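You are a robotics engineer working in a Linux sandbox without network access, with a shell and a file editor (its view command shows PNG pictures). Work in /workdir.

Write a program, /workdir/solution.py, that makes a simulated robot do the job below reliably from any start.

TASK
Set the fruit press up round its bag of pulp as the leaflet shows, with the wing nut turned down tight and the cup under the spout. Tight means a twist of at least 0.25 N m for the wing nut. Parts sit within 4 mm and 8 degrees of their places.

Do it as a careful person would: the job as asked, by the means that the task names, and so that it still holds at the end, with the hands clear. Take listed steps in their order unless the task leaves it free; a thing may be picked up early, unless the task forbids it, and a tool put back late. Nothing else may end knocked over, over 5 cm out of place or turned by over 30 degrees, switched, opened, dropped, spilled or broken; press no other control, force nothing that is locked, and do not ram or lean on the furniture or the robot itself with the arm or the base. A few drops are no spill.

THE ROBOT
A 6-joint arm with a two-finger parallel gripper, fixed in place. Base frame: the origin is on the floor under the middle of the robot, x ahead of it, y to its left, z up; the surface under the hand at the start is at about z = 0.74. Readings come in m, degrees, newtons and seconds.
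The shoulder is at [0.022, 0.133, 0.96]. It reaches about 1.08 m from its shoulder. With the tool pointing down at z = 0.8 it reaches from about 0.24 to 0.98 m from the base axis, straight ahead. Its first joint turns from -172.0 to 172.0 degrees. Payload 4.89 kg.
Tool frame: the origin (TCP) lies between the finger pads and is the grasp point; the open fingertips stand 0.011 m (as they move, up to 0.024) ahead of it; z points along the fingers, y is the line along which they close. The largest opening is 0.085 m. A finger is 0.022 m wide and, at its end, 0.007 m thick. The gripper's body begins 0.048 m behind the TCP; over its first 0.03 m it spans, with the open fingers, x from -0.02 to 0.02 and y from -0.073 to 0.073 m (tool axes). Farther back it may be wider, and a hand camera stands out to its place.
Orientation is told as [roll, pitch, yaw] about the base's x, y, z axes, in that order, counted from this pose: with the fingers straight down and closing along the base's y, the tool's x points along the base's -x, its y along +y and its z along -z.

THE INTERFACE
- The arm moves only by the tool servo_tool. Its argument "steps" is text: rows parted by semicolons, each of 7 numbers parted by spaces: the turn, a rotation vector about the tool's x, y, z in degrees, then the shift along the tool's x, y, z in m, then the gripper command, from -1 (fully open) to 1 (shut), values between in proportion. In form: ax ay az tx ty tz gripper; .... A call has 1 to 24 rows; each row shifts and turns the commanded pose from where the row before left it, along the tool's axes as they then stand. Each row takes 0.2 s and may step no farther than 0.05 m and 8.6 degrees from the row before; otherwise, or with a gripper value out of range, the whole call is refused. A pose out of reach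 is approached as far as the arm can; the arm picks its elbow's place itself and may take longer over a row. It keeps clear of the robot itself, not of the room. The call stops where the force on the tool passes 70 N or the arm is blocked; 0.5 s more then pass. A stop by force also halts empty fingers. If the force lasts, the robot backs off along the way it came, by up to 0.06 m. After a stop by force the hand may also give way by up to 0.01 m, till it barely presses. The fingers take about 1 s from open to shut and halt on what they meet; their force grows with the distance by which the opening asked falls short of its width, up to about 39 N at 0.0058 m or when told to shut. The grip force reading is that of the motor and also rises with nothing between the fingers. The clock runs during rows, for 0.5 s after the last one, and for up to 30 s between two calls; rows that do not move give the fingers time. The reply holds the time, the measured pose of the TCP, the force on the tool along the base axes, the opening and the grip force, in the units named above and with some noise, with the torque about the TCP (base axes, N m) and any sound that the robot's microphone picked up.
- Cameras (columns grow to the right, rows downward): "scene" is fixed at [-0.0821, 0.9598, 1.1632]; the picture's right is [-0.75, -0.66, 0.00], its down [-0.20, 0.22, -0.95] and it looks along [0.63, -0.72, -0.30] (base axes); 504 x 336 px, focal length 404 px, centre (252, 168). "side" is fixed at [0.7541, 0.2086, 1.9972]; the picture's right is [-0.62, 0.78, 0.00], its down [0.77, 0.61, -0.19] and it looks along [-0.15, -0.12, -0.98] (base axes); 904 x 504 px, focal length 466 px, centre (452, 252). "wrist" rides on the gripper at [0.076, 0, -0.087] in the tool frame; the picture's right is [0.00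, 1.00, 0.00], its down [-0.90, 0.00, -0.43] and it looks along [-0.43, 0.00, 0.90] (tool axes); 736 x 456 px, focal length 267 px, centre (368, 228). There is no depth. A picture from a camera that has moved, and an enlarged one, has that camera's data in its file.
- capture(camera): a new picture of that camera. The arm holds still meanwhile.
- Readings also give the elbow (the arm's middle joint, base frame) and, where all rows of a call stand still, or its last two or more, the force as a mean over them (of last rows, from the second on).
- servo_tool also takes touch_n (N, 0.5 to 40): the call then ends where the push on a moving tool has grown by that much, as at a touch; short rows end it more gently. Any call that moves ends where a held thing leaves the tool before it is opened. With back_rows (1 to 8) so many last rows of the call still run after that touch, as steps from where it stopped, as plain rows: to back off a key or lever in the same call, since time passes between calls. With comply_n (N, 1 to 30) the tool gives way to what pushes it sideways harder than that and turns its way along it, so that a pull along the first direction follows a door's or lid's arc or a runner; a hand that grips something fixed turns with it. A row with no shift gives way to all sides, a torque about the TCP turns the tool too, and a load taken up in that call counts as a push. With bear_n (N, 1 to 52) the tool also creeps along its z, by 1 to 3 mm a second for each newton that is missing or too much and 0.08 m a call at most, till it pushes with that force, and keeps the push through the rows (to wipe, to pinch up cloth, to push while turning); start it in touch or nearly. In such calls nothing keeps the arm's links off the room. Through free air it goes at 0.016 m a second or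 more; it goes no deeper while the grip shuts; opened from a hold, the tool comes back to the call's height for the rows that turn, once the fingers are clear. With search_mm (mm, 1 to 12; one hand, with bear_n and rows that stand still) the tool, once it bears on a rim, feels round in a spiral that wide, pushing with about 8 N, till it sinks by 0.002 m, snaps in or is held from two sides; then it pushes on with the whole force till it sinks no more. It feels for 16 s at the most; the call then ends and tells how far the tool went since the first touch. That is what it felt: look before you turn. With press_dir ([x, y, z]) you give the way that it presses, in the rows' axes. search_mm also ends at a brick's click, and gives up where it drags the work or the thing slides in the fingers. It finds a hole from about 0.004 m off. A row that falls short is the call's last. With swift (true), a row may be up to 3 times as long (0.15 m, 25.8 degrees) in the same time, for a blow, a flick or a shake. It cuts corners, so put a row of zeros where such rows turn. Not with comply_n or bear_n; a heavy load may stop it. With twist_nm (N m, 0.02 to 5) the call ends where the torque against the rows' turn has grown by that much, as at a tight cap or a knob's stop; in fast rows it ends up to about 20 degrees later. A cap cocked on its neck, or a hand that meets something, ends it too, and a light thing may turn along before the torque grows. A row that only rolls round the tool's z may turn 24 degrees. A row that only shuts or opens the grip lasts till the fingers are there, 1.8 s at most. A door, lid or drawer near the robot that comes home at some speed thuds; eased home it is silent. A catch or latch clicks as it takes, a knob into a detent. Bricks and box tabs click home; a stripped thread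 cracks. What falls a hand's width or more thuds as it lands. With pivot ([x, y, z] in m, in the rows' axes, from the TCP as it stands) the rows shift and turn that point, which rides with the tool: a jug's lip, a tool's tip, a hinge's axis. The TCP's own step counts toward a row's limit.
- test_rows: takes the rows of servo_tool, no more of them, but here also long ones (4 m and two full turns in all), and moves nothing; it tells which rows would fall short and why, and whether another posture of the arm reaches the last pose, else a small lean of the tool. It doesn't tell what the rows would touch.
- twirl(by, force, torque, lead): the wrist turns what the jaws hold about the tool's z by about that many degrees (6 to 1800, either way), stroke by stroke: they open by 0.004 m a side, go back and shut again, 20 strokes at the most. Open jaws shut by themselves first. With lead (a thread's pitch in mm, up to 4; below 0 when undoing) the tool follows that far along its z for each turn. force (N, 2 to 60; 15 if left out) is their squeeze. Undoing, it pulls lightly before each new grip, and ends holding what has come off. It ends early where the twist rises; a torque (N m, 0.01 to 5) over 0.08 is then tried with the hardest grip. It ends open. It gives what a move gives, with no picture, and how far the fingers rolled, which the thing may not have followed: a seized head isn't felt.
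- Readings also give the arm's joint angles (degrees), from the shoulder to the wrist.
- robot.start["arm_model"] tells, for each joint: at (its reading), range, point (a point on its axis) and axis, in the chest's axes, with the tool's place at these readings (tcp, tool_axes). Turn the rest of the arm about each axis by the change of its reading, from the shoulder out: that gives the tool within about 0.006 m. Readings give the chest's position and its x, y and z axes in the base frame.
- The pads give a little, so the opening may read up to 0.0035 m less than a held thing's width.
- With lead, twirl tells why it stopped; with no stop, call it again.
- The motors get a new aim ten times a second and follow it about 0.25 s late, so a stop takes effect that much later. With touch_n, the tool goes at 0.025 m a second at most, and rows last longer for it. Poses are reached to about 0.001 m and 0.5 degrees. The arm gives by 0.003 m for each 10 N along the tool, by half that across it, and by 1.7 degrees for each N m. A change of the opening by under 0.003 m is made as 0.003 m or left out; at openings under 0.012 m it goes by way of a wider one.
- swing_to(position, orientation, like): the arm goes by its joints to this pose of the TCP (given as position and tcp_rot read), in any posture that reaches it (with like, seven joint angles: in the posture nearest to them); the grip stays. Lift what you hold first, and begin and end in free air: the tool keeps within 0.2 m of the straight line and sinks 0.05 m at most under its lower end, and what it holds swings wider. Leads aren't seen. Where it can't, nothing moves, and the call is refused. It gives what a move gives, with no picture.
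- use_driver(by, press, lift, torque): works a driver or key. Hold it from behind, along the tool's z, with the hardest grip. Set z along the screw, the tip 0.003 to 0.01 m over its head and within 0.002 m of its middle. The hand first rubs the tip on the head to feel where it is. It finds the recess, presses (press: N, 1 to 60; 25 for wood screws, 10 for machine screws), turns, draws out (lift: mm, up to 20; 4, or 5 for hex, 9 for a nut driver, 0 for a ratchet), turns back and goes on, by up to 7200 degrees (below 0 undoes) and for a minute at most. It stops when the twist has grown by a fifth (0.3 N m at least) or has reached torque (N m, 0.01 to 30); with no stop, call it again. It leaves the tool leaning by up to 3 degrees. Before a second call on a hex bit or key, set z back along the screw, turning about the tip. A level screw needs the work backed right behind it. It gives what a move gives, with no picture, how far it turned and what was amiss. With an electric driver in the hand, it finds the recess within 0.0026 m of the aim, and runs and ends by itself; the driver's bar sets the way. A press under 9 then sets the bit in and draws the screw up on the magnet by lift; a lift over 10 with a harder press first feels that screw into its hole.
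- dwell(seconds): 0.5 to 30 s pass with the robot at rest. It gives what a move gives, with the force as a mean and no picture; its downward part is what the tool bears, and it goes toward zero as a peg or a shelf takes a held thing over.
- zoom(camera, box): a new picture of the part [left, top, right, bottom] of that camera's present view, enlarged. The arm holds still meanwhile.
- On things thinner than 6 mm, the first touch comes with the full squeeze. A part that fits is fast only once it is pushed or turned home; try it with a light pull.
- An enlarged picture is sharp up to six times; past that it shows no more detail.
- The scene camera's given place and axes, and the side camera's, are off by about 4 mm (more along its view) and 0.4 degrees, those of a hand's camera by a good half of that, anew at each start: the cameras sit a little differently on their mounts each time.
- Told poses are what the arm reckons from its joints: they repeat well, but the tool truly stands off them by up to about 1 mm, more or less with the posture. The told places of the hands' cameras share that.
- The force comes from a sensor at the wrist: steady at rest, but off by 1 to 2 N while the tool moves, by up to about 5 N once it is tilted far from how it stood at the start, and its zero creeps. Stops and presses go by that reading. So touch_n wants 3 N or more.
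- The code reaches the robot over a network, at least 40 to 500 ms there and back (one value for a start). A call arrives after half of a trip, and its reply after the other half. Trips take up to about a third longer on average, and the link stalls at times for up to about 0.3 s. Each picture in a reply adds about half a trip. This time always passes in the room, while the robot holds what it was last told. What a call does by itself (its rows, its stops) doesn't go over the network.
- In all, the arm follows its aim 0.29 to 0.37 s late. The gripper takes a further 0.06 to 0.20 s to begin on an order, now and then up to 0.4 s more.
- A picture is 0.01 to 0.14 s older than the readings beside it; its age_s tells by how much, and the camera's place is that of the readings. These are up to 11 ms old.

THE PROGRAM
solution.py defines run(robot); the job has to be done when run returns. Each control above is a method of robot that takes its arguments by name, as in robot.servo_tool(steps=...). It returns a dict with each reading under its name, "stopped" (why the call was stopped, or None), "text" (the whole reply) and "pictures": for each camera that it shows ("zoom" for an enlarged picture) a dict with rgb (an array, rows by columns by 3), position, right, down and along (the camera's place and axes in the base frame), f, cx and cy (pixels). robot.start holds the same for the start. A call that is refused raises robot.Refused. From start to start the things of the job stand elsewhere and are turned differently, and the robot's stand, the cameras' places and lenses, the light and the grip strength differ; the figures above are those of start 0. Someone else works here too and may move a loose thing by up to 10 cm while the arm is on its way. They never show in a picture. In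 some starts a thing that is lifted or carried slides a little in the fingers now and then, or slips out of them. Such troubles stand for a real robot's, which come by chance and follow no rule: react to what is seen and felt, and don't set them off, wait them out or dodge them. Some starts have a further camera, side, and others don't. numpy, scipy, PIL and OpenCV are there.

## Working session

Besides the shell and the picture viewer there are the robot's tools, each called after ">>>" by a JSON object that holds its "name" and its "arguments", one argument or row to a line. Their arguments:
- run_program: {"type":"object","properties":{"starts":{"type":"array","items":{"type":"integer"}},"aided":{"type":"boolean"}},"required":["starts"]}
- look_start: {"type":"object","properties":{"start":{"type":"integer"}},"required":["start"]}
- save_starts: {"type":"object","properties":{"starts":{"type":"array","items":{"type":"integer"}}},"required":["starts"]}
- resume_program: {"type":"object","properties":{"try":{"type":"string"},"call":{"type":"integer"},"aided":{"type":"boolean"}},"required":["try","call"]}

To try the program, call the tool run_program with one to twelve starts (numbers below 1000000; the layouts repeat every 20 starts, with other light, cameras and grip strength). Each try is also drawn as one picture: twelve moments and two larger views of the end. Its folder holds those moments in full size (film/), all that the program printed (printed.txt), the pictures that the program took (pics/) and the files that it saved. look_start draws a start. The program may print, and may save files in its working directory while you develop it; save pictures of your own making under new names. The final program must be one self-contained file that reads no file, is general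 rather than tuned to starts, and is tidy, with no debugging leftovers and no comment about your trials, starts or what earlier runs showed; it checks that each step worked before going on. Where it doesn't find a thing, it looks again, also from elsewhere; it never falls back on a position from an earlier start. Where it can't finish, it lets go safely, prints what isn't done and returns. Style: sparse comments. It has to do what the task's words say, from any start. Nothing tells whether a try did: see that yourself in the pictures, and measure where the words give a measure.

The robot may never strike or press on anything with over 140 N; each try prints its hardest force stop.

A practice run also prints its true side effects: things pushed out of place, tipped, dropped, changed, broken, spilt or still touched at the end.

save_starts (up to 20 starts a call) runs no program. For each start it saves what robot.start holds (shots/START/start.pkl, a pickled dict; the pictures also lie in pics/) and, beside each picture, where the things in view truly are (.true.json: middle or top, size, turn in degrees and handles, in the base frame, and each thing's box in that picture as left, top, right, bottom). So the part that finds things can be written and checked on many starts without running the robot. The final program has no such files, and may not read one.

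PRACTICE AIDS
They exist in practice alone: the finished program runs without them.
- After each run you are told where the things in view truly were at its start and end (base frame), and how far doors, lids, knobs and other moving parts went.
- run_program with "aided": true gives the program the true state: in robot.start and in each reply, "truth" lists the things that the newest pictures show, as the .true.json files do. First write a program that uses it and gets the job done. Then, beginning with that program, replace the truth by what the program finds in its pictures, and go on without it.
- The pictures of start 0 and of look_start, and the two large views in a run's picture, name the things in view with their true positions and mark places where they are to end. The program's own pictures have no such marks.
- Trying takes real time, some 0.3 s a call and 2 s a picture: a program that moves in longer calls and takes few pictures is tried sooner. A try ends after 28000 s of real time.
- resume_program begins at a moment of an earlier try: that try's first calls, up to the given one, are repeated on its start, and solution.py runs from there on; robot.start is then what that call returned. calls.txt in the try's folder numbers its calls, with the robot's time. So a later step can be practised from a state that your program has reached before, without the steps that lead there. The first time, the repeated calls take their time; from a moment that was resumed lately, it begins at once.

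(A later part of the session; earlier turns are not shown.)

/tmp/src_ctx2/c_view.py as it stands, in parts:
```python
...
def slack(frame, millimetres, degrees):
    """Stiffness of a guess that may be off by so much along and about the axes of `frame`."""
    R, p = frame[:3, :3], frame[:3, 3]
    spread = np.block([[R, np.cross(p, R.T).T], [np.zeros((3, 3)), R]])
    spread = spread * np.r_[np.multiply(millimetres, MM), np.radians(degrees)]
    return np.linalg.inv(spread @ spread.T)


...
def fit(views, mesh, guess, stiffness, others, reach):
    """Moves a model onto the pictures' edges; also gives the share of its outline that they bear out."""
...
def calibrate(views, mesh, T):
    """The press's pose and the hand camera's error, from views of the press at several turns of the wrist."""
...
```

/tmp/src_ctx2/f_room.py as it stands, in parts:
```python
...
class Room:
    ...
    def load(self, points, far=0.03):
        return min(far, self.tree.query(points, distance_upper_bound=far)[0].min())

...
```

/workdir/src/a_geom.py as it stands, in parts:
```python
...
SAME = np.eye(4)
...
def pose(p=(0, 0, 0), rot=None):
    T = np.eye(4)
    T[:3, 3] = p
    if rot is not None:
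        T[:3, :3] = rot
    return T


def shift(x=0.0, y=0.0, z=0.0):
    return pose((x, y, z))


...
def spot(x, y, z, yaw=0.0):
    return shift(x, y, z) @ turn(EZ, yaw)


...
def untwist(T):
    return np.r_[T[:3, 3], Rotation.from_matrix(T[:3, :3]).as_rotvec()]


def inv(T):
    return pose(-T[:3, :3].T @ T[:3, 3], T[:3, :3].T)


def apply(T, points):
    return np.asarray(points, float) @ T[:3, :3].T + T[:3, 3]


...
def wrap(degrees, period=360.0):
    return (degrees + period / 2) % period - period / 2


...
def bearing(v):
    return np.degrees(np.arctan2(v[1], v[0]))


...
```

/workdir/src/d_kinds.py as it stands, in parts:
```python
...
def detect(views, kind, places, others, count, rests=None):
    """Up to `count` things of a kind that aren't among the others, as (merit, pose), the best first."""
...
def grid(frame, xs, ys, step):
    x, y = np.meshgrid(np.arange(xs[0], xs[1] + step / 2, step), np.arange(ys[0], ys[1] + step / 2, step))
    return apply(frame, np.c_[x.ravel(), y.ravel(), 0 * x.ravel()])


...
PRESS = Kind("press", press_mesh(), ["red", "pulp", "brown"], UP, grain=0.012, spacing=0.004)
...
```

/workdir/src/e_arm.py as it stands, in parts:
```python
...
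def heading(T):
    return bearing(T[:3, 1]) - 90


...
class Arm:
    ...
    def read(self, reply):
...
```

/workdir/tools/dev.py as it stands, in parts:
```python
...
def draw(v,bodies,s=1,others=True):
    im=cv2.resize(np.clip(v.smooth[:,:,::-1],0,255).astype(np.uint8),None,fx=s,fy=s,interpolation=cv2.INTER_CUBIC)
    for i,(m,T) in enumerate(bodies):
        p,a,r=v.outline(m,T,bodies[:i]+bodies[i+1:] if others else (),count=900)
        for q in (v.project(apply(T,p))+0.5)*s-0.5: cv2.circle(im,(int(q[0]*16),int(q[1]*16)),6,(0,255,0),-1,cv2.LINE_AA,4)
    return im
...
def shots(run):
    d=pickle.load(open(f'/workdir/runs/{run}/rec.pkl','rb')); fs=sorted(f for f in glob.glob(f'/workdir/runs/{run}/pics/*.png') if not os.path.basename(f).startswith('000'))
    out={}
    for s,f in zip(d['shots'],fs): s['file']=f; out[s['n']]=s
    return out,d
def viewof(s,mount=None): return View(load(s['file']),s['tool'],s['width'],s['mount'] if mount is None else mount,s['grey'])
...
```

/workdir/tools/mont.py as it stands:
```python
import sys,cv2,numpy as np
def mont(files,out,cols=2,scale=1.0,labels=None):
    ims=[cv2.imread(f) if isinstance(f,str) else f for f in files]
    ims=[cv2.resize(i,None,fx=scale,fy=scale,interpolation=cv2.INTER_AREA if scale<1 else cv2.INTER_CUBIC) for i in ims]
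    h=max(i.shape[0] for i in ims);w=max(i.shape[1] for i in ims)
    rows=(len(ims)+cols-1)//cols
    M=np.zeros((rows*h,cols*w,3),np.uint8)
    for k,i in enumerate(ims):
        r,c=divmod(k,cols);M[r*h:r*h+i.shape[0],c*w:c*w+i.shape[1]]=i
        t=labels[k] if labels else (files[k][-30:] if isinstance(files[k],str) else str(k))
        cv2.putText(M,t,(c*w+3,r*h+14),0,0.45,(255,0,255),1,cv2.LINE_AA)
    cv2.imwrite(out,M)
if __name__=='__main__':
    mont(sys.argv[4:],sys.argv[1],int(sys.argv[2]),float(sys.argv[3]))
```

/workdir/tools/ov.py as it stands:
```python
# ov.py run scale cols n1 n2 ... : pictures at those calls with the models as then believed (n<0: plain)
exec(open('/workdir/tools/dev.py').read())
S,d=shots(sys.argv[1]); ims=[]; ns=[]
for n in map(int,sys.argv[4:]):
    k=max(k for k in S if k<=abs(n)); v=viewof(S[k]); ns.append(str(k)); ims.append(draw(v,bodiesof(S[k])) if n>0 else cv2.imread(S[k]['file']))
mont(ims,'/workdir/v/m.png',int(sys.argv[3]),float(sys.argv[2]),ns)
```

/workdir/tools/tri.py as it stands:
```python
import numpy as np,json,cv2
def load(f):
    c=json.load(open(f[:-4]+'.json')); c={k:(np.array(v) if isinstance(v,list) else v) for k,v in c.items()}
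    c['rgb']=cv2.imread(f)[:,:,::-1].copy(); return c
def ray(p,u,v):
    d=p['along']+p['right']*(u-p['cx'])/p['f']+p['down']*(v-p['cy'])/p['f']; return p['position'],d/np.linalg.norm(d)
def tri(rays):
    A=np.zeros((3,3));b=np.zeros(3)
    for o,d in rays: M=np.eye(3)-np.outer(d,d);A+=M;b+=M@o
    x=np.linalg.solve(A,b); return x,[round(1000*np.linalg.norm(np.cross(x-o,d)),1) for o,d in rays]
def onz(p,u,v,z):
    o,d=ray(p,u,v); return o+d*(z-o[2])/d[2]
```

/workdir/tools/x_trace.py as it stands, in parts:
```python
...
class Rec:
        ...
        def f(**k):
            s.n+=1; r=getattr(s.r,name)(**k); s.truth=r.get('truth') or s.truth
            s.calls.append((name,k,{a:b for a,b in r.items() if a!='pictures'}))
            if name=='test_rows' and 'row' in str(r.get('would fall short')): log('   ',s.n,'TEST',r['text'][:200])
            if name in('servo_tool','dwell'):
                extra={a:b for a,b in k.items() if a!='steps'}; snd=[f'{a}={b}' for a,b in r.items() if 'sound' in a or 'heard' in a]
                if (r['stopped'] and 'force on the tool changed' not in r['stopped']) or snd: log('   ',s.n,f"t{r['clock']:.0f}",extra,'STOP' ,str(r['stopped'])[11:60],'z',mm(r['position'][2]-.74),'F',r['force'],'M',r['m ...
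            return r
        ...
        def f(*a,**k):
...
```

```bash
cd /workdir && python3 - <<'E'
exec(open('/workdir/tools/dev.py').read())
for run in ('013_start1','014_start1'):
    S,d=shots(run); print(run,[(n,np.round(s['tool'][:3,3],2).tolist(),round(heading(s['tool']))) for n,s in S.items() if n<32], d['start']['position'])
E
python3 tools/ov.py 014_start1 0.58 3 -4 -8 -12 -16 -21 54
```

```text
013_start1 [(3, [0.37, 0.17, 1.29], 24), (7, [0.63, 0.04, 1.08], -111), (10, [0.63, 0.04, 1.08], 4), (13, [0.63, 0.04, 1.08], -241), (17, [0.54, 0.05, 1.29], 0), (21, [0.55, -0.28, 1.2], 0), (24, [0.63, -0.22, 1.2], -90), (28, [0.55, 0.38, 1.19], -1), (31, [0.63, 0.31, 1.2], 90)] [0.3986, 0.2768, 1.1432]
014_start1 [(3, [0.37, 0.17, 1.29], 24), (7, [0.63, 0.04, 1.08], -111), (10, [0.63, 0.04, 1.08], 4), (13, [0.63, 0.04, 1.08], -241), (17, [0.55, 0.05, 1.29], 0), (20, [0.55, -0.28, 1.2], 0), (23, [0.63, -0.22, 1.2], -90), (27, [0.55, 0.38, 1.19], 0), (30, [0.64, 0.32, 1.2], 90)] [0.3986, 0.2768, 1.1432]
```

View /workdir/v/m.png

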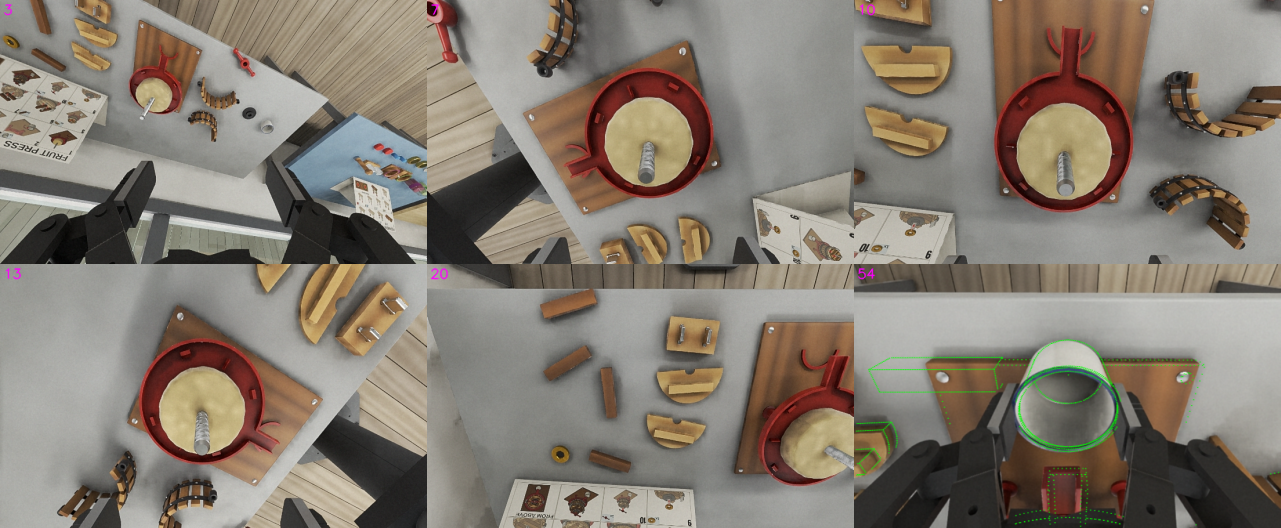

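```bash
cd /workdir && cat > tools/cal.py <<'E'
exec(open('/workdir/tools/dev.py').read())
TRUE={0:(.63,.1,180),1:(.63,.05,180),2:(.73,.05,180),3:(.78,0,180),12:(.78,.1,180),13:(.4455,-.4455,135),17:(.63,.05,180)}
def calviews(run):
    S,d=shots(run); ns=[n for n in S if abs(S[n]['tool'][2,3]-1.08)<.01 and n<16]
    return [viewof(S[n],SAME) for n in ns],S,d
if __name__=='__main__':
  for run in ['011_start0','013_start1','014_start1']+[f'014_start{k}' for k in (2,3,12,13,17)]:
    k=int(run.split('start')[1]); x,y,yaw=TRUE[k]; P=spot(x,y,.74,yaw); out=[]
    for g in (P,P@shift(.004,0),P@shift(-.004,.003)):
        V,S,d=calviews(run); T,m=calibrate(V,PRESS.mesh,g); out.append(np.round(np.r_[(T-P)[:2,3]*1000,m[:3,3]*1000],1).tolist())
    V,S,d=calviews(run); g=S[[n for n in S if n>3][0]]['things'][0][1]; f=detect(V,PRESS,grid(g,(-.06,.06),(-.06,.06),PRESS.grain),[],1)
    print(run,*out,'det',round(f[0][0],2),np.round((f[0][1]-P)[:2,3]*1000,1))
E
python3 tools/cal.py; cat > /tmp/o.py <<'E'
__name__='x'; exec(open('/workdir/tools/cal.py').read())
V,S,d=calviews('014_start1'); T,m=calibrate(V,PRESS.mesh,spot(.63,.05,.74,180))
mont([draw(v,[(PRESS.mesh,T)],2)[60:800,300:1100] for v in V[:2]],'/workdir/v/m.png',2,.8,['',''])
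E
python3 /tmp/o.py
```

```text
011_start0 [-1.2, 0.4, 0.5, 0.2, 1.1] [-1.2, 0.4, 0.5, 0.2, 1.0] [-1.2, 0.4, 0.5, 0.2, 1.1] det 0.79 [-1.1  0.5]
013_start1 [1.2, -0.4, 1.5, -2.3, 3.8] [-1.0, 0.7, 0.1, -2.4, 3.9] [3.6, -1.9, 0.2, -0.6, 4.6] det 0.35 [ 1.6 -3. ]
014_start1 [1.2, -0.4, 1.5, -2.4, 3.8] [1.2, -0.4, 1.5, -2.4, 3.8] [3.6, -1.9, 0.1, -0.7, 4.5] det 0.36 [4.  1.3]Traceback (most recent call last):
  File "/workdir/tools/cal.py", line 11, in <module>
    V,S,d=calviews(run); g=S[[n for n in S if n>3][0]]['things'][0][1]; f=detect(V,PRESS,grid(g,(-.06,.06),(-.06,.06),PRESS.grain),[],1)
                           ~~~~~~~~~~~~~~~~~~~~~~~~~~~~~~~~~~~~~^^^
IndexError: list index out of range
```

View /workdir/v/m.png

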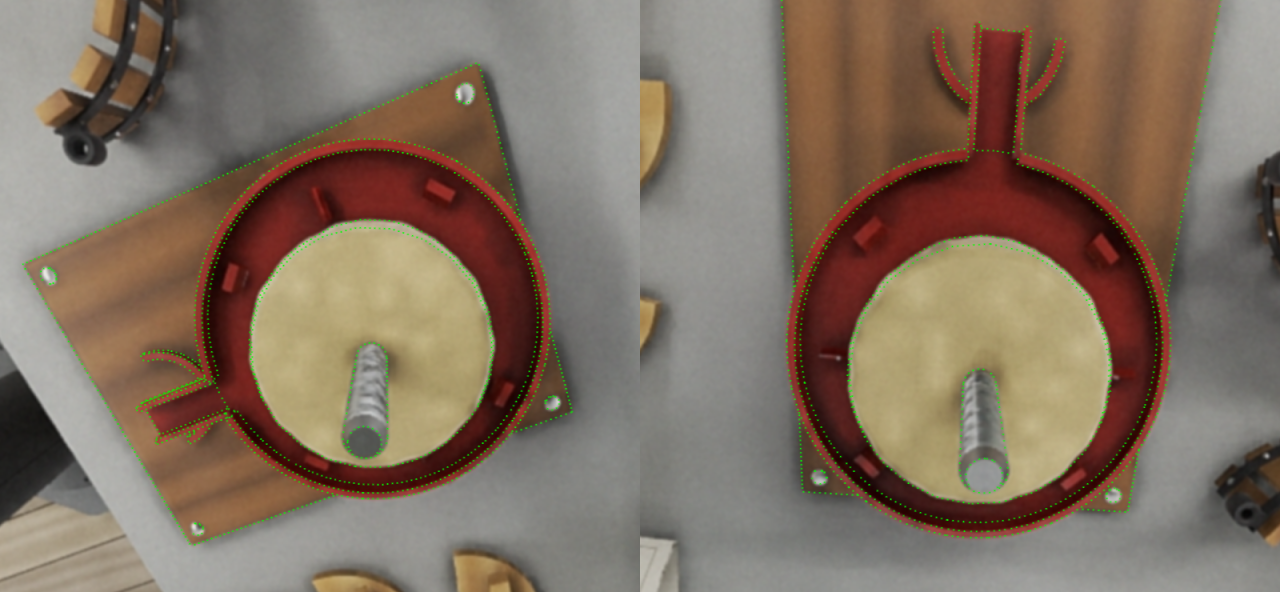

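```bash
cd /workdir && cat > /tmp/o.py <<'E'
__name__='x'; exec(open('/workdir/tools/cal.py').read())
for run in ('014_start1','013_start1','011_start0'):
  V,S,d=calviews(run); k=int(run.split('start')[1]); x,y,yaw=TRUE[k]; P=spot(x,y,.74,yaw)
  ns=[n for n in S if abs(S[n]['tool'][2,3]-1.08)<.01 and n<16]
  lens=inv(S[min(S)]['tool'])@viewof(S[min(S)]).told
  for v,n in zip(V,ns):
    e=untwist(inv(S[n]['tool']@lens)@v.told); T,s=fit([v],PRESS.mesh,P,slack(SAME,(20,20,20),(.05,.05,5)),[],.012)
    J=json.load(open(S[n]['file'].replace('.png','.json')))
    print(run,n,np.round(e[:3]*1000,1),np.round(np.degrees(e[3:]),2),'fit',np.round((T-P)[:3,3]*1000,1),'cam',np.round(apply(pose(rot=v.told[:3,:3].T),(T-P)[:3,3])*1000,1),round(wrap(bearing(T[:3,0])-yaw),2),round(s,2),J.get('age_s'))
E
python3 /tmp/o.py; ls runs/014_start2/pics | head -8; python3 -c "
import pickle
d=pickle.load(open('/workdir/runs/014_start2/rec.pkl','rb')); print([(s['n'],s['tool'][:3,3].round(2).tolist()) for s in d['shots'][:6]])"
```

```text
014_start1 7 [ 1.1 -1.6 -1.5] [-0.03  0.11  0.05] fit [-2.2  0.3  4.9] cam [-2.1  2.5 -4.2] -0.3 0.83 0.049
014_start1 10 [ 0.7  0.2 -0.4] [-0.02  0.03  0.09] fit [ 2.2 -3.7  4.5] cam [-3.9  3.7 -3.3] -0.32 0.87 0.036
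014_start1 13 [-0.8 -1.1 -1.3] [0.01 0.06 0.01] fit [3.7 1.8 4.5] cam [-4.1  1.7 -4.2] -0.27 0.86 0.033
013_start1 7 [ 1.2 -1.6 -1.5] [-0.04  0.16  0.08] fit [-2.   0.3  5. ] cam [-2.   2.6 -4.3] -0.3 0.82 0.025
013_start1 10 [ 0.7  0.3 -0.5] [-0.02  0.04  0.05] fit [ 2.1 -3.8  4.4] cam [-3.9  3.6 -3.2] -0.32 0.86 0.036
013_start1 13 [-0.8 -1.  -1.3] [0.02 0.1  0.06] fit [3.7 1.7 4.5] cam [-4.   1.7 -4.2] -0.26 0.86 0.023
011_start0 6 [-1.7 -0.3  0. ] [-0.13  0.01  0.08] fit [-1.2  0.2  1.2] cam [-1.2  0.6 -1. ] 0.08 0.87 0.02
011_start0 9 [ 0.3 -0.3  0.4] [-0.06 -0.03  0.02] fit [-0.9  0.4  0.8] cam [ 0.6 -0.4 -1.1] -0.02 0.9 0.028
011_start0 12 [-0.7  1.4  0.8] [-0.05  0.07  0.06] fit [-1.3  0.6  1.3] cam [ 0.7  1.6 -0.6] 0.04 0.87 0.045
000_scene.json
000_scene.png
000_side.json
000_side.png
000_wrist.json
000_wrist.png
005_wrist.json
005_wrist.png
[(4, [0.34, 0.24, 1.29]), (8, [0.73, 0.06, 1.08]), (11, [0.72, 0.05, 1.08]), (14, [0.72, 0.05, 1.08]), (18, [0.64, 0.05, 1.29]), (21, [0.64, -0.28, 1.19])]
```

```bash
cd /workdir; wc -l src/*.py tools/*.py; cat src/a_geom.py src/b_models.py
```

```text
   178 src/a_geom.py
   124 src/b_models.py
   173 src/c_view.py
   155 src/d_kinds.py
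   135 src/e_arm.py
    73 src/f_room.py
    85 src/f_steps.py
   111 src/g_robot.py
   102 src/h_find.py
   291 src/i_hand.py
   124 src/j_job.py
     4 tools/build.py
    12 tools/cal.py
    33 tools/col0.py
    13 tools/crop.py
    27 tools/dev.py
    20 tools/layouts.py
    37 tools/lib0.py
    15 tools/m_hand.py
    20 tools/m_leaf.py
    15 tools/m_parts.py
    28 tools/m_parts2.py
    17 tools/m_press.py
    16 tools/m_press2.py
    53 tools/meas.py
    14 tools/meshes0.py
    70 tools/mock.py
    14 tools/mont.py
     6 tools/ov.py
     4 tools/runmock.py
     6 tools/showdump.py
    22 tools/slides.py
    12 tools/tri.py
    26 tools/why.py
    26 tools/x_survey.py
    67 tools/x_trace.py
  2128 total
"""Sets the fruit press up as its leaflet shows.

Parts are found by colour and outline in the hand camera's pictures and measured by fitting
the edges of small 3D models: on the table, in the fingers and again in their places.
"""
from collections import Counter
from contextlib import suppress
from functools import cached_property, lru_cache

import cv2
import numpy as np
from scipy.linalg import block_diag
from scipy.spatial import cKDTree
from scipy.spatial.transform import Rotation

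MM = 0.001
EX, EY, EZ = np.eye(3)
SAME = np.eye(4)


# ---------------------------------------------------------------- poses

def pose(p=(0, 0, 0), rot=None):
    T = np.eye(4)
    T[:3, 3] = p
    if rot is not None:
        T[:3, :3] = rot
    return T


def shift(x=0.0, y=0.0, z=0.0):
    return pose((x, y, z))


def turn(axis, degrees):
    return pose(rot=Rotation.from_rotvec(np.radians(degrees) * np.asarray(axis, float)).as_matrix())


def spot(x, y, z, yaw=0.0):
    return shift(x, y, z) @ turn(EZ, yaw)


def twist(v):
    return pose(v[:3], Rotation.from_rotvec(v[3:]).as_matrix())


def untwist(T):
    return np.r_[T[:3, 3], Rotation.from_matrix(T[:3, :3]).as_rotvec()]


def inv(T):
    return pose(-T[:3, :3].T @ T[:3, 3], T[:3, :3].T)


def apply(T, points):
    return np.asarray(points, float) @ T[:3, :3].T + T[:3, 3]


def norm(v):
    return np.linalg.norm(v, axis=-1)


def unit(v):
    return v / np.maximum(norm(v), 1e-12)[..., None]


def wrap(degrees, period=360.0):
    return (degrees + period / 2) % period - period / 2


def ramp(x, low, high):
    return np.clip((x - low) / (high - low), 0, 1)


def bearing(v):
    return np.degrees(np.arctan2(v[1], v[0]))


def angle(a, b):
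    return np.degrees(np.arccos(np.clip(unit(a) @ unit(b), -1, 1)))


def gap(A, B):
    """Distance (m) and angle (degrees) between two poses."""
    d = untwist(inv(A) @ B)
    return norm(d[:3]), np.degrees(norm(d[3:]))


# ---------------------------------------------------------------- meshes (sizes in mm)

def loft(rings, closed=False):
    """Skin over a row of convex polygons with equally many corners."""
    rings = np.asarray(rings, float)
    n, m = rings.shape[:2]
    faces = []
    for i in range(n if closed else n - 1):
        for j in range(m):
            a, b = i * m + j, i * m + (j + 1) % m
            c, d = (i + 1) % n * m + (j + 1) % m, (i + 1) % n * m + j
            faces += [(a, b, c), (a, c, d)]
    if not closed:
        last = (n - 1) * m
        for j in range(1, m - 1):
            faces += [(0, j + 1, j), (last, last + j, last + j + 1)]
    points, faces = rings.reshape(-1, 3) * MM, np.array(faces)
    if np.linalg.det(points[faces]).sum() < 0:
        faces = faces[:, ::-1]
    return points, faces


def box(x0, x1, y0, y1, z0, z1):
    return loft([[(x0, y0, z), (x1, y0, z), (x1, y1, z), (x0, y1, z)] for z in (z0, z1)])


def ring(profile, n=32, span=None):
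    """A (radius, height) outline swept round z, wholly or over a span of degrees."""
    turns = np.radians(np.linspace(*span, n + 1) if span else np.arange(n) * 360 / n)
    return loft([[(r * np.cos(t), r * np.sin(t), z) for r, z in profile] for t in turns], not span)


def tube(r0, r1, z0, z1, n=32, span=None):
    return ring([(r0, z0), (r1, z0), (r1, z1), (r0, z1)], n, span)


def rod(profile, n=16):
    turns = np.arange(n) * 2 * np.pi / n
    return loft([[(r * np.cos(t), r * np.sin(t), z) for t in turns] for r, z in profile])


def put(solid, T):
    return apply(T, solid[0]), solid[1]


class Mesh:
    def __init__(self, *solids):
        """Each solid is (material, (points, faces))."""
        starts = np.cumsum([0] + [len(s[0]) for _, s in solids])
        self.points = np.vstack([s[0] for _, s in solids])
        self.faces = np.vstack([s[1] + k for (_, s), k in zip(solids, starts)])
        self.material = np.concatenate([[m] * len(s[1]) for m, s in solids])
        a, b, c = self.points[self.faces].transpose(1, 0, 2)
        self.normals = unit(np.cross(b - a, c - a))
        sides = np.sort(self.faces[:, [[0, 1], [1, 2], [2, 0]]].reshape(-1, 2), axis=1)
        order = np.lexsort(sides.T)
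        self.edges = sides[order[::2]]
        self.edge_faces = order.reshape(-1, 2) // 3
        n0, n1 = self.normals[self.edge_faces].transpose(1, 0, 2)
        self.sharp = (n0 * n1).sum(1) < 0.75
        self.middle = (self.points.min(0) + self.points.max(0)) / 2
        self.radius = norm(self.points - self.middle).max()

    def scatter(self, spacing):
        """Points spread evenly over the surface, and the faces they lie on."""
        corners = self.points[self.faces]
        areas = norm(np.cross(corners[:, 1] - corners[:, 0], corners[:, 2] - corners[:, 0])) / 2
        rng = np.random.default_rng(0)
        faces = rng.choice(len(areas), int(6 * areas.sum() / spacing ** 2), p=areas / areas.sum())
        points = np.einsum("nk,nkj->nj", rng.dirichlet((1, 1, 1), len(faces)), corners[faces])
        keep = np.sort(np.unique(np.floor(points / spacing), axis=0, return_index=True)[1])
        return points[keep], faces[keep]


def hidden(eye, points, bodies):
    """Which points the bodies, each (mesh, pose), hide from the eye."""
    rays = points - eye
    limit = (1 + 0.0004 / norm(rays))[:, None]
    out = np.zeros(len(points), bool)
    for mesh, T in bodies:
        middle = apply(T, mesh.middle) - eye
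        near = np.flatnonzero(~out & (norm(np.cross(unit(rays), middle)) < mesh.radius))
        if len(near):
            corners = (apply(T, mesh.points) - eye)[mesh.faces]
            parts = np.linalg.inv(corners[np.linalg.det(corners) < -1e-13]).astype(np.float32)
            a, b, c = (rays[near].astype(np.float32) @ parts[:, :, k].T for k in range(3))
            out[near] = ((a >= 0) & (b >= 0) & (c >= 0) & (a + b + c > limit[near])).any(1)
    return out


# ---------------------------------------------------------------- the hand

OPENING = 0.0853


def linkage(width):
    """Joints of one finger as (y, z) in the tool frame, in mm."""
    y = 37 - (OPENING - width) / MM / 2
    z = np.sqrt(57.5 ** 2 - y ** 2)
    q = np.arctan2(37, 44) - np.arctan2(y, z)
    knuckle = np.array([13.2 + y, z - 77.1])
    crank = np.array([30.6 + 31.7 * np.cos(q - 0.119), 31.7 * np.sin(q - 0.119) - 83.1])
    return knuckle, crank


def lead(width):
    """How far the fingertips stand ahead of the TCP."""
    return (linkage(width)[0][1] + 44.3) * MM


def hand_boxes(width):
    """The hand as boxes (pose, half sizes) in the tool frame; the two pads come first."""
    knuckle, crank = linkage(width)
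    face, tip = width / MM / 2, lead(width) / MM

    def bar(a, b, half_x, half_y, side=1, ends=0.0):
        a, b = np.array(a, float) * (side, 1), np.array(b, float) * (side, 1)
        T = shift(0, *(a + b) / 2 * MM) @ turn(EX, -bearing((b - a)[::-1]))
        return T, np.array([half_x, half_y, norm(b - a) / 2 + ends]) * MM

    links = [((face + 3.5, tip - 38), (face + 3.5, tip), 11, 3.5, 0),
             ((face + 9.5, tip - 42), (face + 8.5, tip - 6), 7, 3.5, 0),
             (knuckle, knuckle + (18, -6.5), 14, 6.5, 5),
             ((13.2, -77.1), knuckle, 19.5, 6, 5),
             (crank, knuckle + (18, -6.5), 14, 6.5, 6),
             ((30.6, -83.1), crank, 14, 8, 7)]
    boxes = [bar(a, b, hx, hy, side, ends) for a, b, hx, hy, ends in links for side in (1, -1)]
    boxes += [bar((0, -100), (0, -63), 18, 39), bar((0, -240), (0, -98), 38, 40)]
    boxes += [(shift(-0.044, 0, -0.101), np.array([12, 18, 21]) * MM),
              (shift(0.081, 0, -0.098) @ turn(EY, -25.5), np.array([14, 14, 14]) * MM),
              (shift(0.052, 0, -0.112), np.array([18, 10, 13]) * MM)]
    return boxes


def hand_mesh(width):
    sizes = [(T, half / MM + 0.7) for T, half in hand_boxes(width)[:13]]
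    return Mesh(*[("black", put(box(-x, x, -y, y, -z, z), T)) for T, (x, y, z) in sizes])


# ---------------------------------------------------------------- the things

def press_mesh():
    """Origin on the table under the spindle, x toward the spout."""
    solids = [("brown", box(-103.6, 191.8, -107.7, 107.7, 0, 9.6)),
              ("red", rod([(96, 61), (96, 66.7)], 48)),
              ("red", tube(92.1, 96, 66.7, 79, 48, (7, 353))),
              ("red", box(95, 141.8, -11.9, 11.9, 60.8, 65)),
              ("red", put(tube(28.2, 32.8, 9.6, 16, 12, (90, 270)), shift(0.15))),
              ("pulp", rod([(60.2, 66.7), (60.2, 114), (58.7, 117.5), (55, 119)], 24)),
              ("steel", rod([(7.4, 119), (7.4, 229.3), (5.5, 233.7)]))]
    for side in (1, -1):
        solids.append(("red", box(95, 141.8, side * 9.2, side * 11.9, 65, 75.2)))
        solids += [("steel", put(rod([(4.9, 9.6), (4.9, 10.6)], 10), shift(x, side * 0.0963)))
                   for x in (-0.0922, 0.1804)]
    return Mesh(*solids)


def leaflet_mesh():
    lean = shift(z=0.006) @ turn(EY, -30)
    drawings = [("print", put(box(0, 0.6, y - 26, y + 26, z - 22, z + 22), lean))
                for y in (-150, -50, 50, 150) for z in (38, 122, 214)]
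    return Mesh(("paper", put(box(-2, 0, -210, 210, 0, 300), lean)), *drawings)


def basket_mesh():
    """Origin on the basket's axis, x through the middle slat."""
    slats = [("slat", put(box(65.1, 72.9, -8.4, 8.4, 0, 87.8), turn(EZ, 19.75 * k))) for k in range(-4, 5)]
    hoops = [("black", tube(72.9, 75.2, z, z + 11.3, 18, (-87.5, 87.5))) for z in (14.4, 64.4)]
    eye = ring([(3.6, 60.3), (7.5, 60.3), (7.5, 76), (5.1, 76), (3.6, 74)], 14)
    return Mesh(*slats, *hoops, *[("black", put(eye, shift(0.011, y))) for y in (0.0836, -0.0836)])


def pin_mesh():
    """Origin under the middle of the bridge, x through the prongs."""
    prong = rod([(1.2, -19), (2.6, -16), (2.6, 0)], 8)
    return Mesh(("steel", box(-10.9, 10.9, -3, 3, 5, 27.3)), ("steel", box(-14.8, 14.8, -2.7, 2.7, 0, 5)),
                *[("steel", put(prong, shift(x))) for x in (0.011, -0.011)])


def nut_mesh():
    wing = rod([(6.3, 13), (4.9, 48.7), (8.5, 52.4), (9.4, 56.2), (8.5, 60), (4.2, 63.7)], 10)
    return Mesh(("red", tube(8.4, 16, 0, 26, 24)),
                *[("red", put(wing, shift(z=0.016) @ turn(EY, a))) for a in (90, -90)])


def cup_mesh():
    return Mesh(("white", ring([(0.1, 0), (26.1, 0), (27.3, 41), (26.4, 41), (25.2, 2.2), (0.1, 2.2)], 28)),
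                ("blue", tube(26.4, 28.4, 41, 42.7, 28)))


def plate_mesh():
    return Mesh(("pale", tube(9.5, 61.8, 0, 10, 20, (-90, 90))), ("pale", box(23.5, 38.5, -41.9, 41.9, 10, 25.8)))


def block_mesh():
    return Mesh(("brown", box(-46, 46, -10, 10, 0, 20)))


def block_roll(degrees):
    return shift(z=0.01) @ turn(EX, degrees) @ shift(z=-0.01)


def disc_mesh():
    return Mesh(("black", ring([(8.8, 0), (33, 0), (33, 6), (17, 6), (17, 18), (8.8, 18)])))


def washer_mesh():
    return Mesh(("brass", ring([(8.8, 0), (19, 0), (19, 9), (9.9, 9), (8.8, 8)], 28)))


def holder_mesh():
    return Mesh(("pale", box(-42, 42, -25, 25, 0, 25)))
```

```bash
cd /workdir; cat src/c_view.py src/d_kinds.py
```

```text
# ---------------------------------------------------------------- pictures and edge fitting

MATERIALS = ["red", "brown", "slat", "pale", "brass", "pulp", "black", "blue", "white", "steel", "paper", "print"]


class View:
    """A picture with its camera; `mount` corrects the camera's told place, `grey` is the table's colour."""

    def __init__(self, picture, tool, width, mount, grey):
        axes = np.column_stack([picture[k] for k in ("right", "down", "along")])
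        self.told = pose(picture["position"], Rotation.from_matrix(axes).as_matrix())
        self.camera = self.told @ mount
        self.f = picture["f"]
        self.centre = np.array([picture["cx"], picture["cy"]]) - 0.5
        self.smooth = cv2.GaussianBlur(np.asarray(picture["rgb"], np.float32)[..., :3], (0, 0), 0.8)
        self.size = np.array(self.smooth.shape[1::-1])
        self.hand = [(hand_mesh(width), tool)]
        self.grey = grey

    @property
    def eye(self):
        return self.camera[:3, 3]

    @cached_property
    def materials(self):
        """For each material, how much each pixel looks like it."""
        logs = np.log(self.smooth + 6) - np.float32(self.grey)
        light, a, b = logs[..., 1], logs[..., 0] - logs[..., 1], logs[..., 1] - logs[..., 2]
        strength, hue = np.hypot(a, b), np.degrees(np.arctan2(b, a))

        def band(low, high, least):
            return ramp(hue, low - 6, low) * ramp(hue, high + 6, high) * ramp(strength, least / 2, least)

        plain = ramp(strength, 0.2, 0.1)
        blue = cv2.blur(np.clip(b, -0.03, 0.02), (41, 41)) - b
        glint = cv2.morphologyEx(light, cv2.MORPH_GRADIENT, np.ones((3, 3)))
        return np.stack([band(-12, 16, 0.4), band(32, 50, 0.3), band(40, 60, 0.3), band(49, 70, 0.3),
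                         band(65, 85, 0.45), band(54, 82, 0.18), plain * ramp(light, -0.35, -0.6),
                         ramp(blue, 0.012, 0.04), plain * ramp(light, -1.0, -0.7), ramp(glint, 0.08, 0.25),
                         plain * ramp(light, -0.7, -0.4), ramp(strength, 0.08, 0.16)])

    def project(self, points):
        q = apply(inv(self.camera), points)
        return self.f * q[..., :2] / np.maximum(q[..., 2:], 1e-3) + self.centre

    def scale(self, point):
        """Pixels to the metre at a point."""
        return self.f / max((point - self.eye) @ self.camera[:3, 2], 0.02)

    def inside(self, pixels, margin=0):
        return np.all((pixels >= margin) & (pixels <= self.size - 1 - margin), -1)

    def sees(self, points, bodies):
        seen = self.inside(self.project(points), 3)
        seen[seen] = ~hidden(self.eye, points[seen], [*bodies, *self.hand])
        return seen

    def sample(self, layers, which, points):
        u, v = np.moveaxis(np.clip(np.rint(self.project(points)), 0, self.size - 1).astype(int), -1, 0)
        return layers[which, v, u]

    def covered(self, bodies):
        """Mask of the pixels that the bodies or the hand take up, and of the picture's border."""
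        mask = np.pad(np.zeros(self.size[::-1] - 2, np.uint8), 1, constant_values=1)
        for mesh, T in [*bodies, *self.hand]:
            points = apply(T, mesh.points)
            ahead = (apply(inv(self.camera), points)[:, 2] > 0.005)[mesh.faces].all(1)
            front = np.linalg.det((points - self.eye)[mesh.faces]) < 0
            for corners in np.clip(self.project(points), -5000, 5000)[mesh.faces[ahead & front]]:
                cv2.fillConvexPoly(mask, np.rint(corners).astype(np.int32), 1)
        return cv2.dilate(mask, np.ones((3, 3))) > 0

    def outline(self, mesh, T, others=(), count=500):
        """Points along the visible edges of a mesh, and the edges' directions, in its own frame."""
        eye = apply(inv(T), self.eye)
        ends = mesh.points[mesh.edges]
        facing = np.einsum("efk,ek->ef", mesh.normals[mesh.edge_faces], unit(eye - ends[:, 0]))
        rim = (facing[:, 0] > 0) != (facing[:, 1] > 0)
        keep = rim | (mesh.sharp & (facing.min(1) > 0.12))
        ends, rim = ends[keep], rim[keep]
        pixels = self.project(apply(T, ends))
        lengths = np.clip(norm(pixels[:, 1] - pixels[:, 0]), 1e-6, 2000)
        total = np.cumsum(lengths)
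        stride = max(3.0, total[-1] / (2 * count))
        marks = np.arange(stride / 2, total[-1], stride)
        which = np.searchsorted(total, marks)
        along = ends[which, 1] - ends[which, 0]
        points = ends[which, 1] - along * ((total[which] - marks) / lengths[which])[:, None]
        seen = self.sees(apply(T, points), [(mesh, T), *others])
        return points[seen], unit(along[seen]), rim[which][seen]

    def find_edges(self, pixels, normals, reach):
        """Offset and strength of the likeliest picture edge across each point."""
        steps = np.arange(-np.ceil(reach) - 3, np.ceil(reach) + 4)
        profile = 0
        for side in (-2, 0, 2):
            at = (pixels + side * normals[:, ::-1] * [1, -1])[:, None] + steps[:, None] * normals[:, None]
            profile = profile + cv2.remap(self.smooth, at.astype(np.float32), None, cv2.INTER_LINEAR,
                                          borderMode=cv2.BORDER_REPLICATE) / 3
        slope = (profile[:, 2:] - profile[:, :-2]) / (profile.mean((1, 2), keepdims=True) + 20)
        grey = slope.mean(2, keepdims=True)
        strength = np.sqrt(grey[..., 0] ** 2 + 3 * ((slope - grey) ** 2).sum(2))
        before, here, after = strength[:, :-2], strength[:, 1:-1], strength[:, 2:]
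        steps = steps[2:-2]
        merit = here / (here + 0.12) * np.exp(-1.5 * (steps / reach) ** 2)
        best = np.argmax(merit * ((here >= before) & (here > after)), 1)
        b, h, a = (s[np.arange(len(best)), best] for s in (before, here, after))
        peak = (h >= b) & (h > a)
        return steps[best] + np.clip(0.5 * (a - b) / np.maximum(2 * h - a - b, 1e-6), -0.5, 0.5), h * peak

    def match(self, T, points, along, reach):
        """Edge equations for small twists of the body and the camera, with their misses, trust and reach."""
        world = apply(T, points)
        pixels = self.project(world)
        normals = unit(self.project(world + 1e-4 * along @ T[:3, :3].T) - pixels)[:, ::-1] * [1, -1]
        q = apply(inv(self.camera), world)
        per_metre = self.f / q[:, 2]
        span = np.clip(reach * np.median(per_metre), 2.5, 60)
        offset, strength = self.find_edges(pixels, normals, span)
        slope = np.c_[normals, -(normals * q[:, :2]).sum(1) / q[:, 2]]
        own = slope @ self.camera[:3, :3].T @ T[:3, :3]
        return (np.c_[own, np.cross(points, own), -slope, -np.cross(q, slope)],
                offset / per_metre, ramp(strength, 0.02, 0.1), span / per_metre)


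def slack(frame, millimetres, degrees):
    """Stiffness of a guess that may be off by so much along and about the axes of `frame`."""
    R, p = frame[:3, :3], frame[:3, 3]
    spread = np.block([[R, np.cross(p, R.T).T], [np.zeros((3, 3)), R]])
    spread = spread * np.r_[np.multiply(millimetres, MM), np.radians(degrees)]
    return np.linalg.inv(spread @ spread.T)


def settle(equations, stiffness, drift):
    """Robust least squares step; `drift` is how far the guess has been left already."""
    J, miss, trust, span = (np.concatenate(part) for part in zip(*equations))
    J, step = J[:, :len(drift)], np.zeros(len(drift))
    share = trust * min(1, 150 / len(miss)) / (0.3 * span + 0.0003) ** 2
    for _ in range(6):
        weighted = J.T * (share / (1 + ((miss - J @ step) / (0.3 * span)) ** 2) ** 2)
        step = np.linalg.solve(weighted @ J + stiffness, weighted @ miss - stiffness @ drift)
    return step


def fit(views, mesh, guess, stiffness, others, reach):
    """Moves a model onto the pictures' edges; also gives the share of its outline that they bear out."""
    T = guess
    for span in np.geomspace(reach, 0.001, 3 + int(2 * np.log2(reach / 0.001))):
        outlines = [(view, *view.outline(mesh, T, others, 250)) for view in views]
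        outlines = [o for o in outlines if o[3].sum() >= 8]
        if not outlines:
            return guess, 0.0
        equations = [view.match(T, points, along, span) for view, points, along, _ in outlines]
        T = T @ twist(settle(equations, stiffness, untwist(inv(guess) @ T)))
    checks = [view.match(T, points[rim], along[rim], 0.0015)[1:] for view, points, along, rim in outlines]
    miss, trust, span = (np.concatenate(part) for part in zip(*checks))
    return T, float(np.mean(ramp(trust, 0, 0.5) * ramp(np.abs(miss) / span, 0.6, 0.3)))


def calibrate(views, mesh, T):
    """The press's pose and the hand camera's error, from views of the press at several turns of the wrist."""
    guess, mount = T, SAME
    stiffness = block_diag(slack(SAME, (20, 20, 0.4), (0.1, 0.1, 10)), slack(SAME, (2, 2, 3), (0.3, 0.3, 0.3)))
    for span in (0.008, 0.006, 0.004, 0.003, 0.002, 0.0015, 0.001, 0.001):
        outlines = [(view, view.outline(mesh, T)) for view in views]
        equations = [view.match(T, points, along, span) for view, (points, along, _) in outlines if len(points)]
        step = settle(equations, stiffness / len(views), np.r_[untwist(inv(guess) @ T), untwist(mount)])
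        T, mount = T @ twist(step[:6]), mount @ twist(step[6:])
        for view in views:
            view.camera = view.told @ mount
    return T, mount


# ---------------------------------------------------------------- finding things

class Kind:
    """A sort of thing. `rests` are the ways it can lie, each (turn, period of its yaw); the first is upright."""

    def __init__(self, name, mesh, colours, rests, twins=(SAME,), grain=0.005, spacing=0.003, doubts=()):
        self.name, self.mesh, self.twins, self.grain = name, mesh, twins, grain
        self.doubts = [*doubts, *(shift(*(grain * way)) for way in (EY, -EY, EX, -EX))]
        self.sure = 0.97 if doubts else 0.8
        self.cloud = np.vstack([mesh.points, mesh.scatter(spacing)[0]])
        points, faces = mesh.scatter(0.001 + mesh.radius / 40)
        keep = np.concatenate([np.flatnonzero(mesh.material[faces] == m)[:500 // len(colours)] for m in colours])
        keep = np.random.default_rng(0).permutation(keep)
        self.skin, self.normals = points[keep], mesh.normals[faces[keep]]
        self.paint = np.array([MATERIALS.index(m) for m in mesh.material[faces[keep]]])
        self.main = MATERIALS.index(colours[0])
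        self.rests = [(self.laid(T), period) for T, period in rests]

    def laid(self, T):
        points = apply(T, self.mesh.points)
        low, high = points.min(0), points.max(0)
        return shift(*-(low + high)[:2] / 2, -low[2]) @ T

    def better_rests(self, T):
        """The rests that are nearer to upright than a thing at T; upright itself at least."""
        tilts = [min(angle((T @ twin)[2, :3], rest[2, :3]) for twin in self.twins) for rest, _ in self.rests]
        return self.rests[:max(1, np.argmin(tilts))]

    def template(self, rest):
        """Surface points that show from above, and pairs of points just outside the outline."""
        points, normals = apply(rest, self.skin), self.normals @ rest[:3, :3].T
        shown = (normals[:, 2] > -0.3) & ~hidden(EZ, points + 0.004 * normals, [(self.mesh, rest)])
        shown = np.flatnonzero(shown)[:120]
        body = apply(rest, self.mesh.points)
        turns = np.radians(np.arange(0, 360, 15))
        ways = np.c_[np.cos(turns), np.sin(turns), 0 * turns]
        sides = (body @ ways.T).max(0) + 1.3 * self.grain
        border = ways / (ways @ ways.T / sides).max(1)[:, None]
        pairs = np.stack([border, border + body[:, 2].max() * EZ])
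        return points[shown], normals[shown], self.paint[shown], pairs

    def colour(self, views, T, others):
        """How well the pictures' colours agree with the thing at T; less where little of it shows."""
        points = apply(T, self.skin)
        agreed, total, shown = 0.0, 1e-6, 0.0
        for view in views:
            facing = np.maximum(((self.normals @ T[:3, :3].T) * unit(view.eye - points)).sum(1), 0)
            weights = facing * view.sees(points, [(self.mesh, T), *others])
            agreed += weights @ view.sample(view.materials, self.paint, points)
            total += weights.sum()
            shown = max(shown, weights.sum() / (facing.sum() + 1e-6))
        return float(agreed / total * min(1, shown / 0.3))

    def judge(self, views, guess, others, reach=0.007):
        """The best fit near a guess for a thing at rest, as (merit, pose)."""
        best = (0.0, guess)
        for nudge in [SAME, *self.doubts]:
            start = best[1] @ nudge
            T, edges = fit(views, self.mesh, start, lying(self, start), others, reach)
            best = max(best, (edges * self.colour(views, T, others), T), key=lambda b: b[0])
            if not 0.2 < best[0] < self.sure:
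                break
        return best


def search(view, kind, rest, places, covered, count):
    """Poses among `places` where a thing lying that way best fits the picture's colours, as (score, pose)."""
    T, period = rest
    points, normals, paint, pairs = kind.template(T)
    scale = view.scale(places.mean(0))
    layers = np.zeros_like(view.materials)
    for m in set(paint):
        layers[m] = cv2.GaussianBlur(view.materials[m] * ~covered, (0, 0), 0.25 * kind.grain * scale + 0.3)
    inner = np.where(covered, np.float32(0.3), layers)
    away = cv2.distanceTransform((layers[kind.main] < 0.3).astype(np.uint8), cv2.DIST_L2, 3) / scale
    middles = places + points[:, 2].mean() * EZ
    near = view.sample(away[None], 0, middles) < norm(points[:, :2]).min() + 2 * kind.grain + 0.2 * points[:, 2].max()
    places = places[near & view.inside(view.project(middles))]
    yaws = np.arange(0, period, 10.0)
    scores = np.zeros((len(yaws), len(places)))
    for score, yaw in zip(scores, yaws):
        R = turn(EZ, yaw)
        rough = view.sample(inner, paint[:20], places[:, None] + apply(R, points[:20])).mean(1)
        best = np.argsort(-rough)[:500]
        at = places[best, None]
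        weights = np.maximum(unit(view.eye - at[:, 0]) @ apply(R, normals).T, 0)
        score[best] = (weights * view.sample(inner, paint, at + apply(R, points))).sum(1)
        score[best] /= np.maximum(weights.sum(1), 0.15 * len(points))
        score[best] -= 0.7 * view.sample(layers, kind.main, at[:, None] + apply(R, pairs)).min(1).mean(1)
    found = []
    while len(found) < count and scores.size and scores.max() > 0.2:
        i, k = np.unravel_index(scores.argmax(), scores.shape)
        found.append((scores[i, k], spot(*places[k], yaws[i]) @ T))
        scores[np.ix_(np.abs(wrap(yaws - yaws[i], period)) < 25, norm(places - places[k]) < 4 * kind.grain)] = 0
    return found


def detect(views, kind, places, others, count, rests=None):
    """Up to `count` things of a kind that aren't among the others, as (merit, pose), the best first."""
    guesses = []
    for view in views:
        covered = view.covered(others)
        for rest in rests or kind.rests[:1]:
            guesses += search(view, kind, rest, places, covered, count + 2)
    guesses.sort(key=lambda g: -g[0])

    def apart(T, found):
        return all(norm(apply(T, kind.mesh.middle) - apply(U, kind.mesh.middle)) > 0.015 for _, U in found)

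    judged, found = [], []
    for _, guess in guesses[:4 * count + 4]:
        sure = [j for j in judged if j[0] > 0.7]
        if len(sure) < count and apart(guess, sure):
            judged.append(kind.judge(views, guess, others, 1.4 * kind.grain + 0.001))
    for merit, T in sorted(judged, key=lambda j: -j[0]):
        rivals = [(kind.mesh, U) for _, U in found]
        if apart(T, found) and len(found) < count and not overlaps(kind, T, [U for _, U in found]):
            found.append((merit if not rivals else kind.judge(views, T, others + rivals, 0.002)[0], T))
    return found


def overlaps(kind, T, poses):
    tree = cKDTree(apply(T, kind.cloud))
    return any(np.mean(tree.query(apply(U, kind.cloud[::5]))[0] < 0.003) > 0.25 for U in poses)


def lying(kind, T, millimetres=15, degrees=15):
    """Stiffness for a thing that lies on something level."""
    level = inv(T) @ pose(apply(T, kind.mesh.middle))
    return slack(level, (millimetres, millimetres, 0.01), (0.01, 0.01, degrees))


def grid(frame, xs, ys, step):
    x, y = np.meshgrid(np.arange(xs[0], xs[1] + step / 2, step), np.arange(ys[0], ys[1] + step / 2, step))
    return apply(frame, np.c_[x.ravel(), y.ravel(), 0 * x.ravel()])


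UP, ROUND, HALF = [(SAME, 360)], [(SAME, 10)], [(SAME, 180)]
SPUN = [turn(EZ, a) for a in range(0, 360, 15)]
ENDS = [SAME, turn(EZ, 180)]

PRESS = Kind("press", press_mesh(), ["red", "pulp", "brown"], UP, grain=0.012, spacing=0.004)
LEAFLET = Kind("leaflet", leaflet_mesh(), ["print", "paper"], UP, grain=0.012, spacing=0.012)
HOLDER = Kind("pin holder", holder_mesh(), ["pale"], HALF, ENDS)
CUP = Kind("cup", cup_mesh(), ["blue"], ROUND, SPUN, grain=0.002)
BASKET = Kind("basket half", basket_mesh(), ["slat"], UP, doubts=[turn(EZ, a) for a in (20, -20, 10, -10)])
PIN = Kind("locking pin", pin_mesh(), ["steel"], HALF, ENDS, grain=0.003)
PLATE = Kind("half moon plate", plate_mesh(), ["pale"], UP)
BLOCK = Kind("press block", block_mesh(), ["brown"], HALF,
             [T @ block_roll(a) for T in ENDS for a in (0, 90, 180, 270)])
DISC = Kind("pressure disc", disc_mesh(), ["black"], ROUND, SPUN)
WASHER = Kind("thrust washer", washer_mesh(), ["brass"], ROUND, SPUN, grain=0.003)
NUT = Kind("wing nut", nut_mesh(), ["red"], HALF, ENDS, grain=0.004)
```

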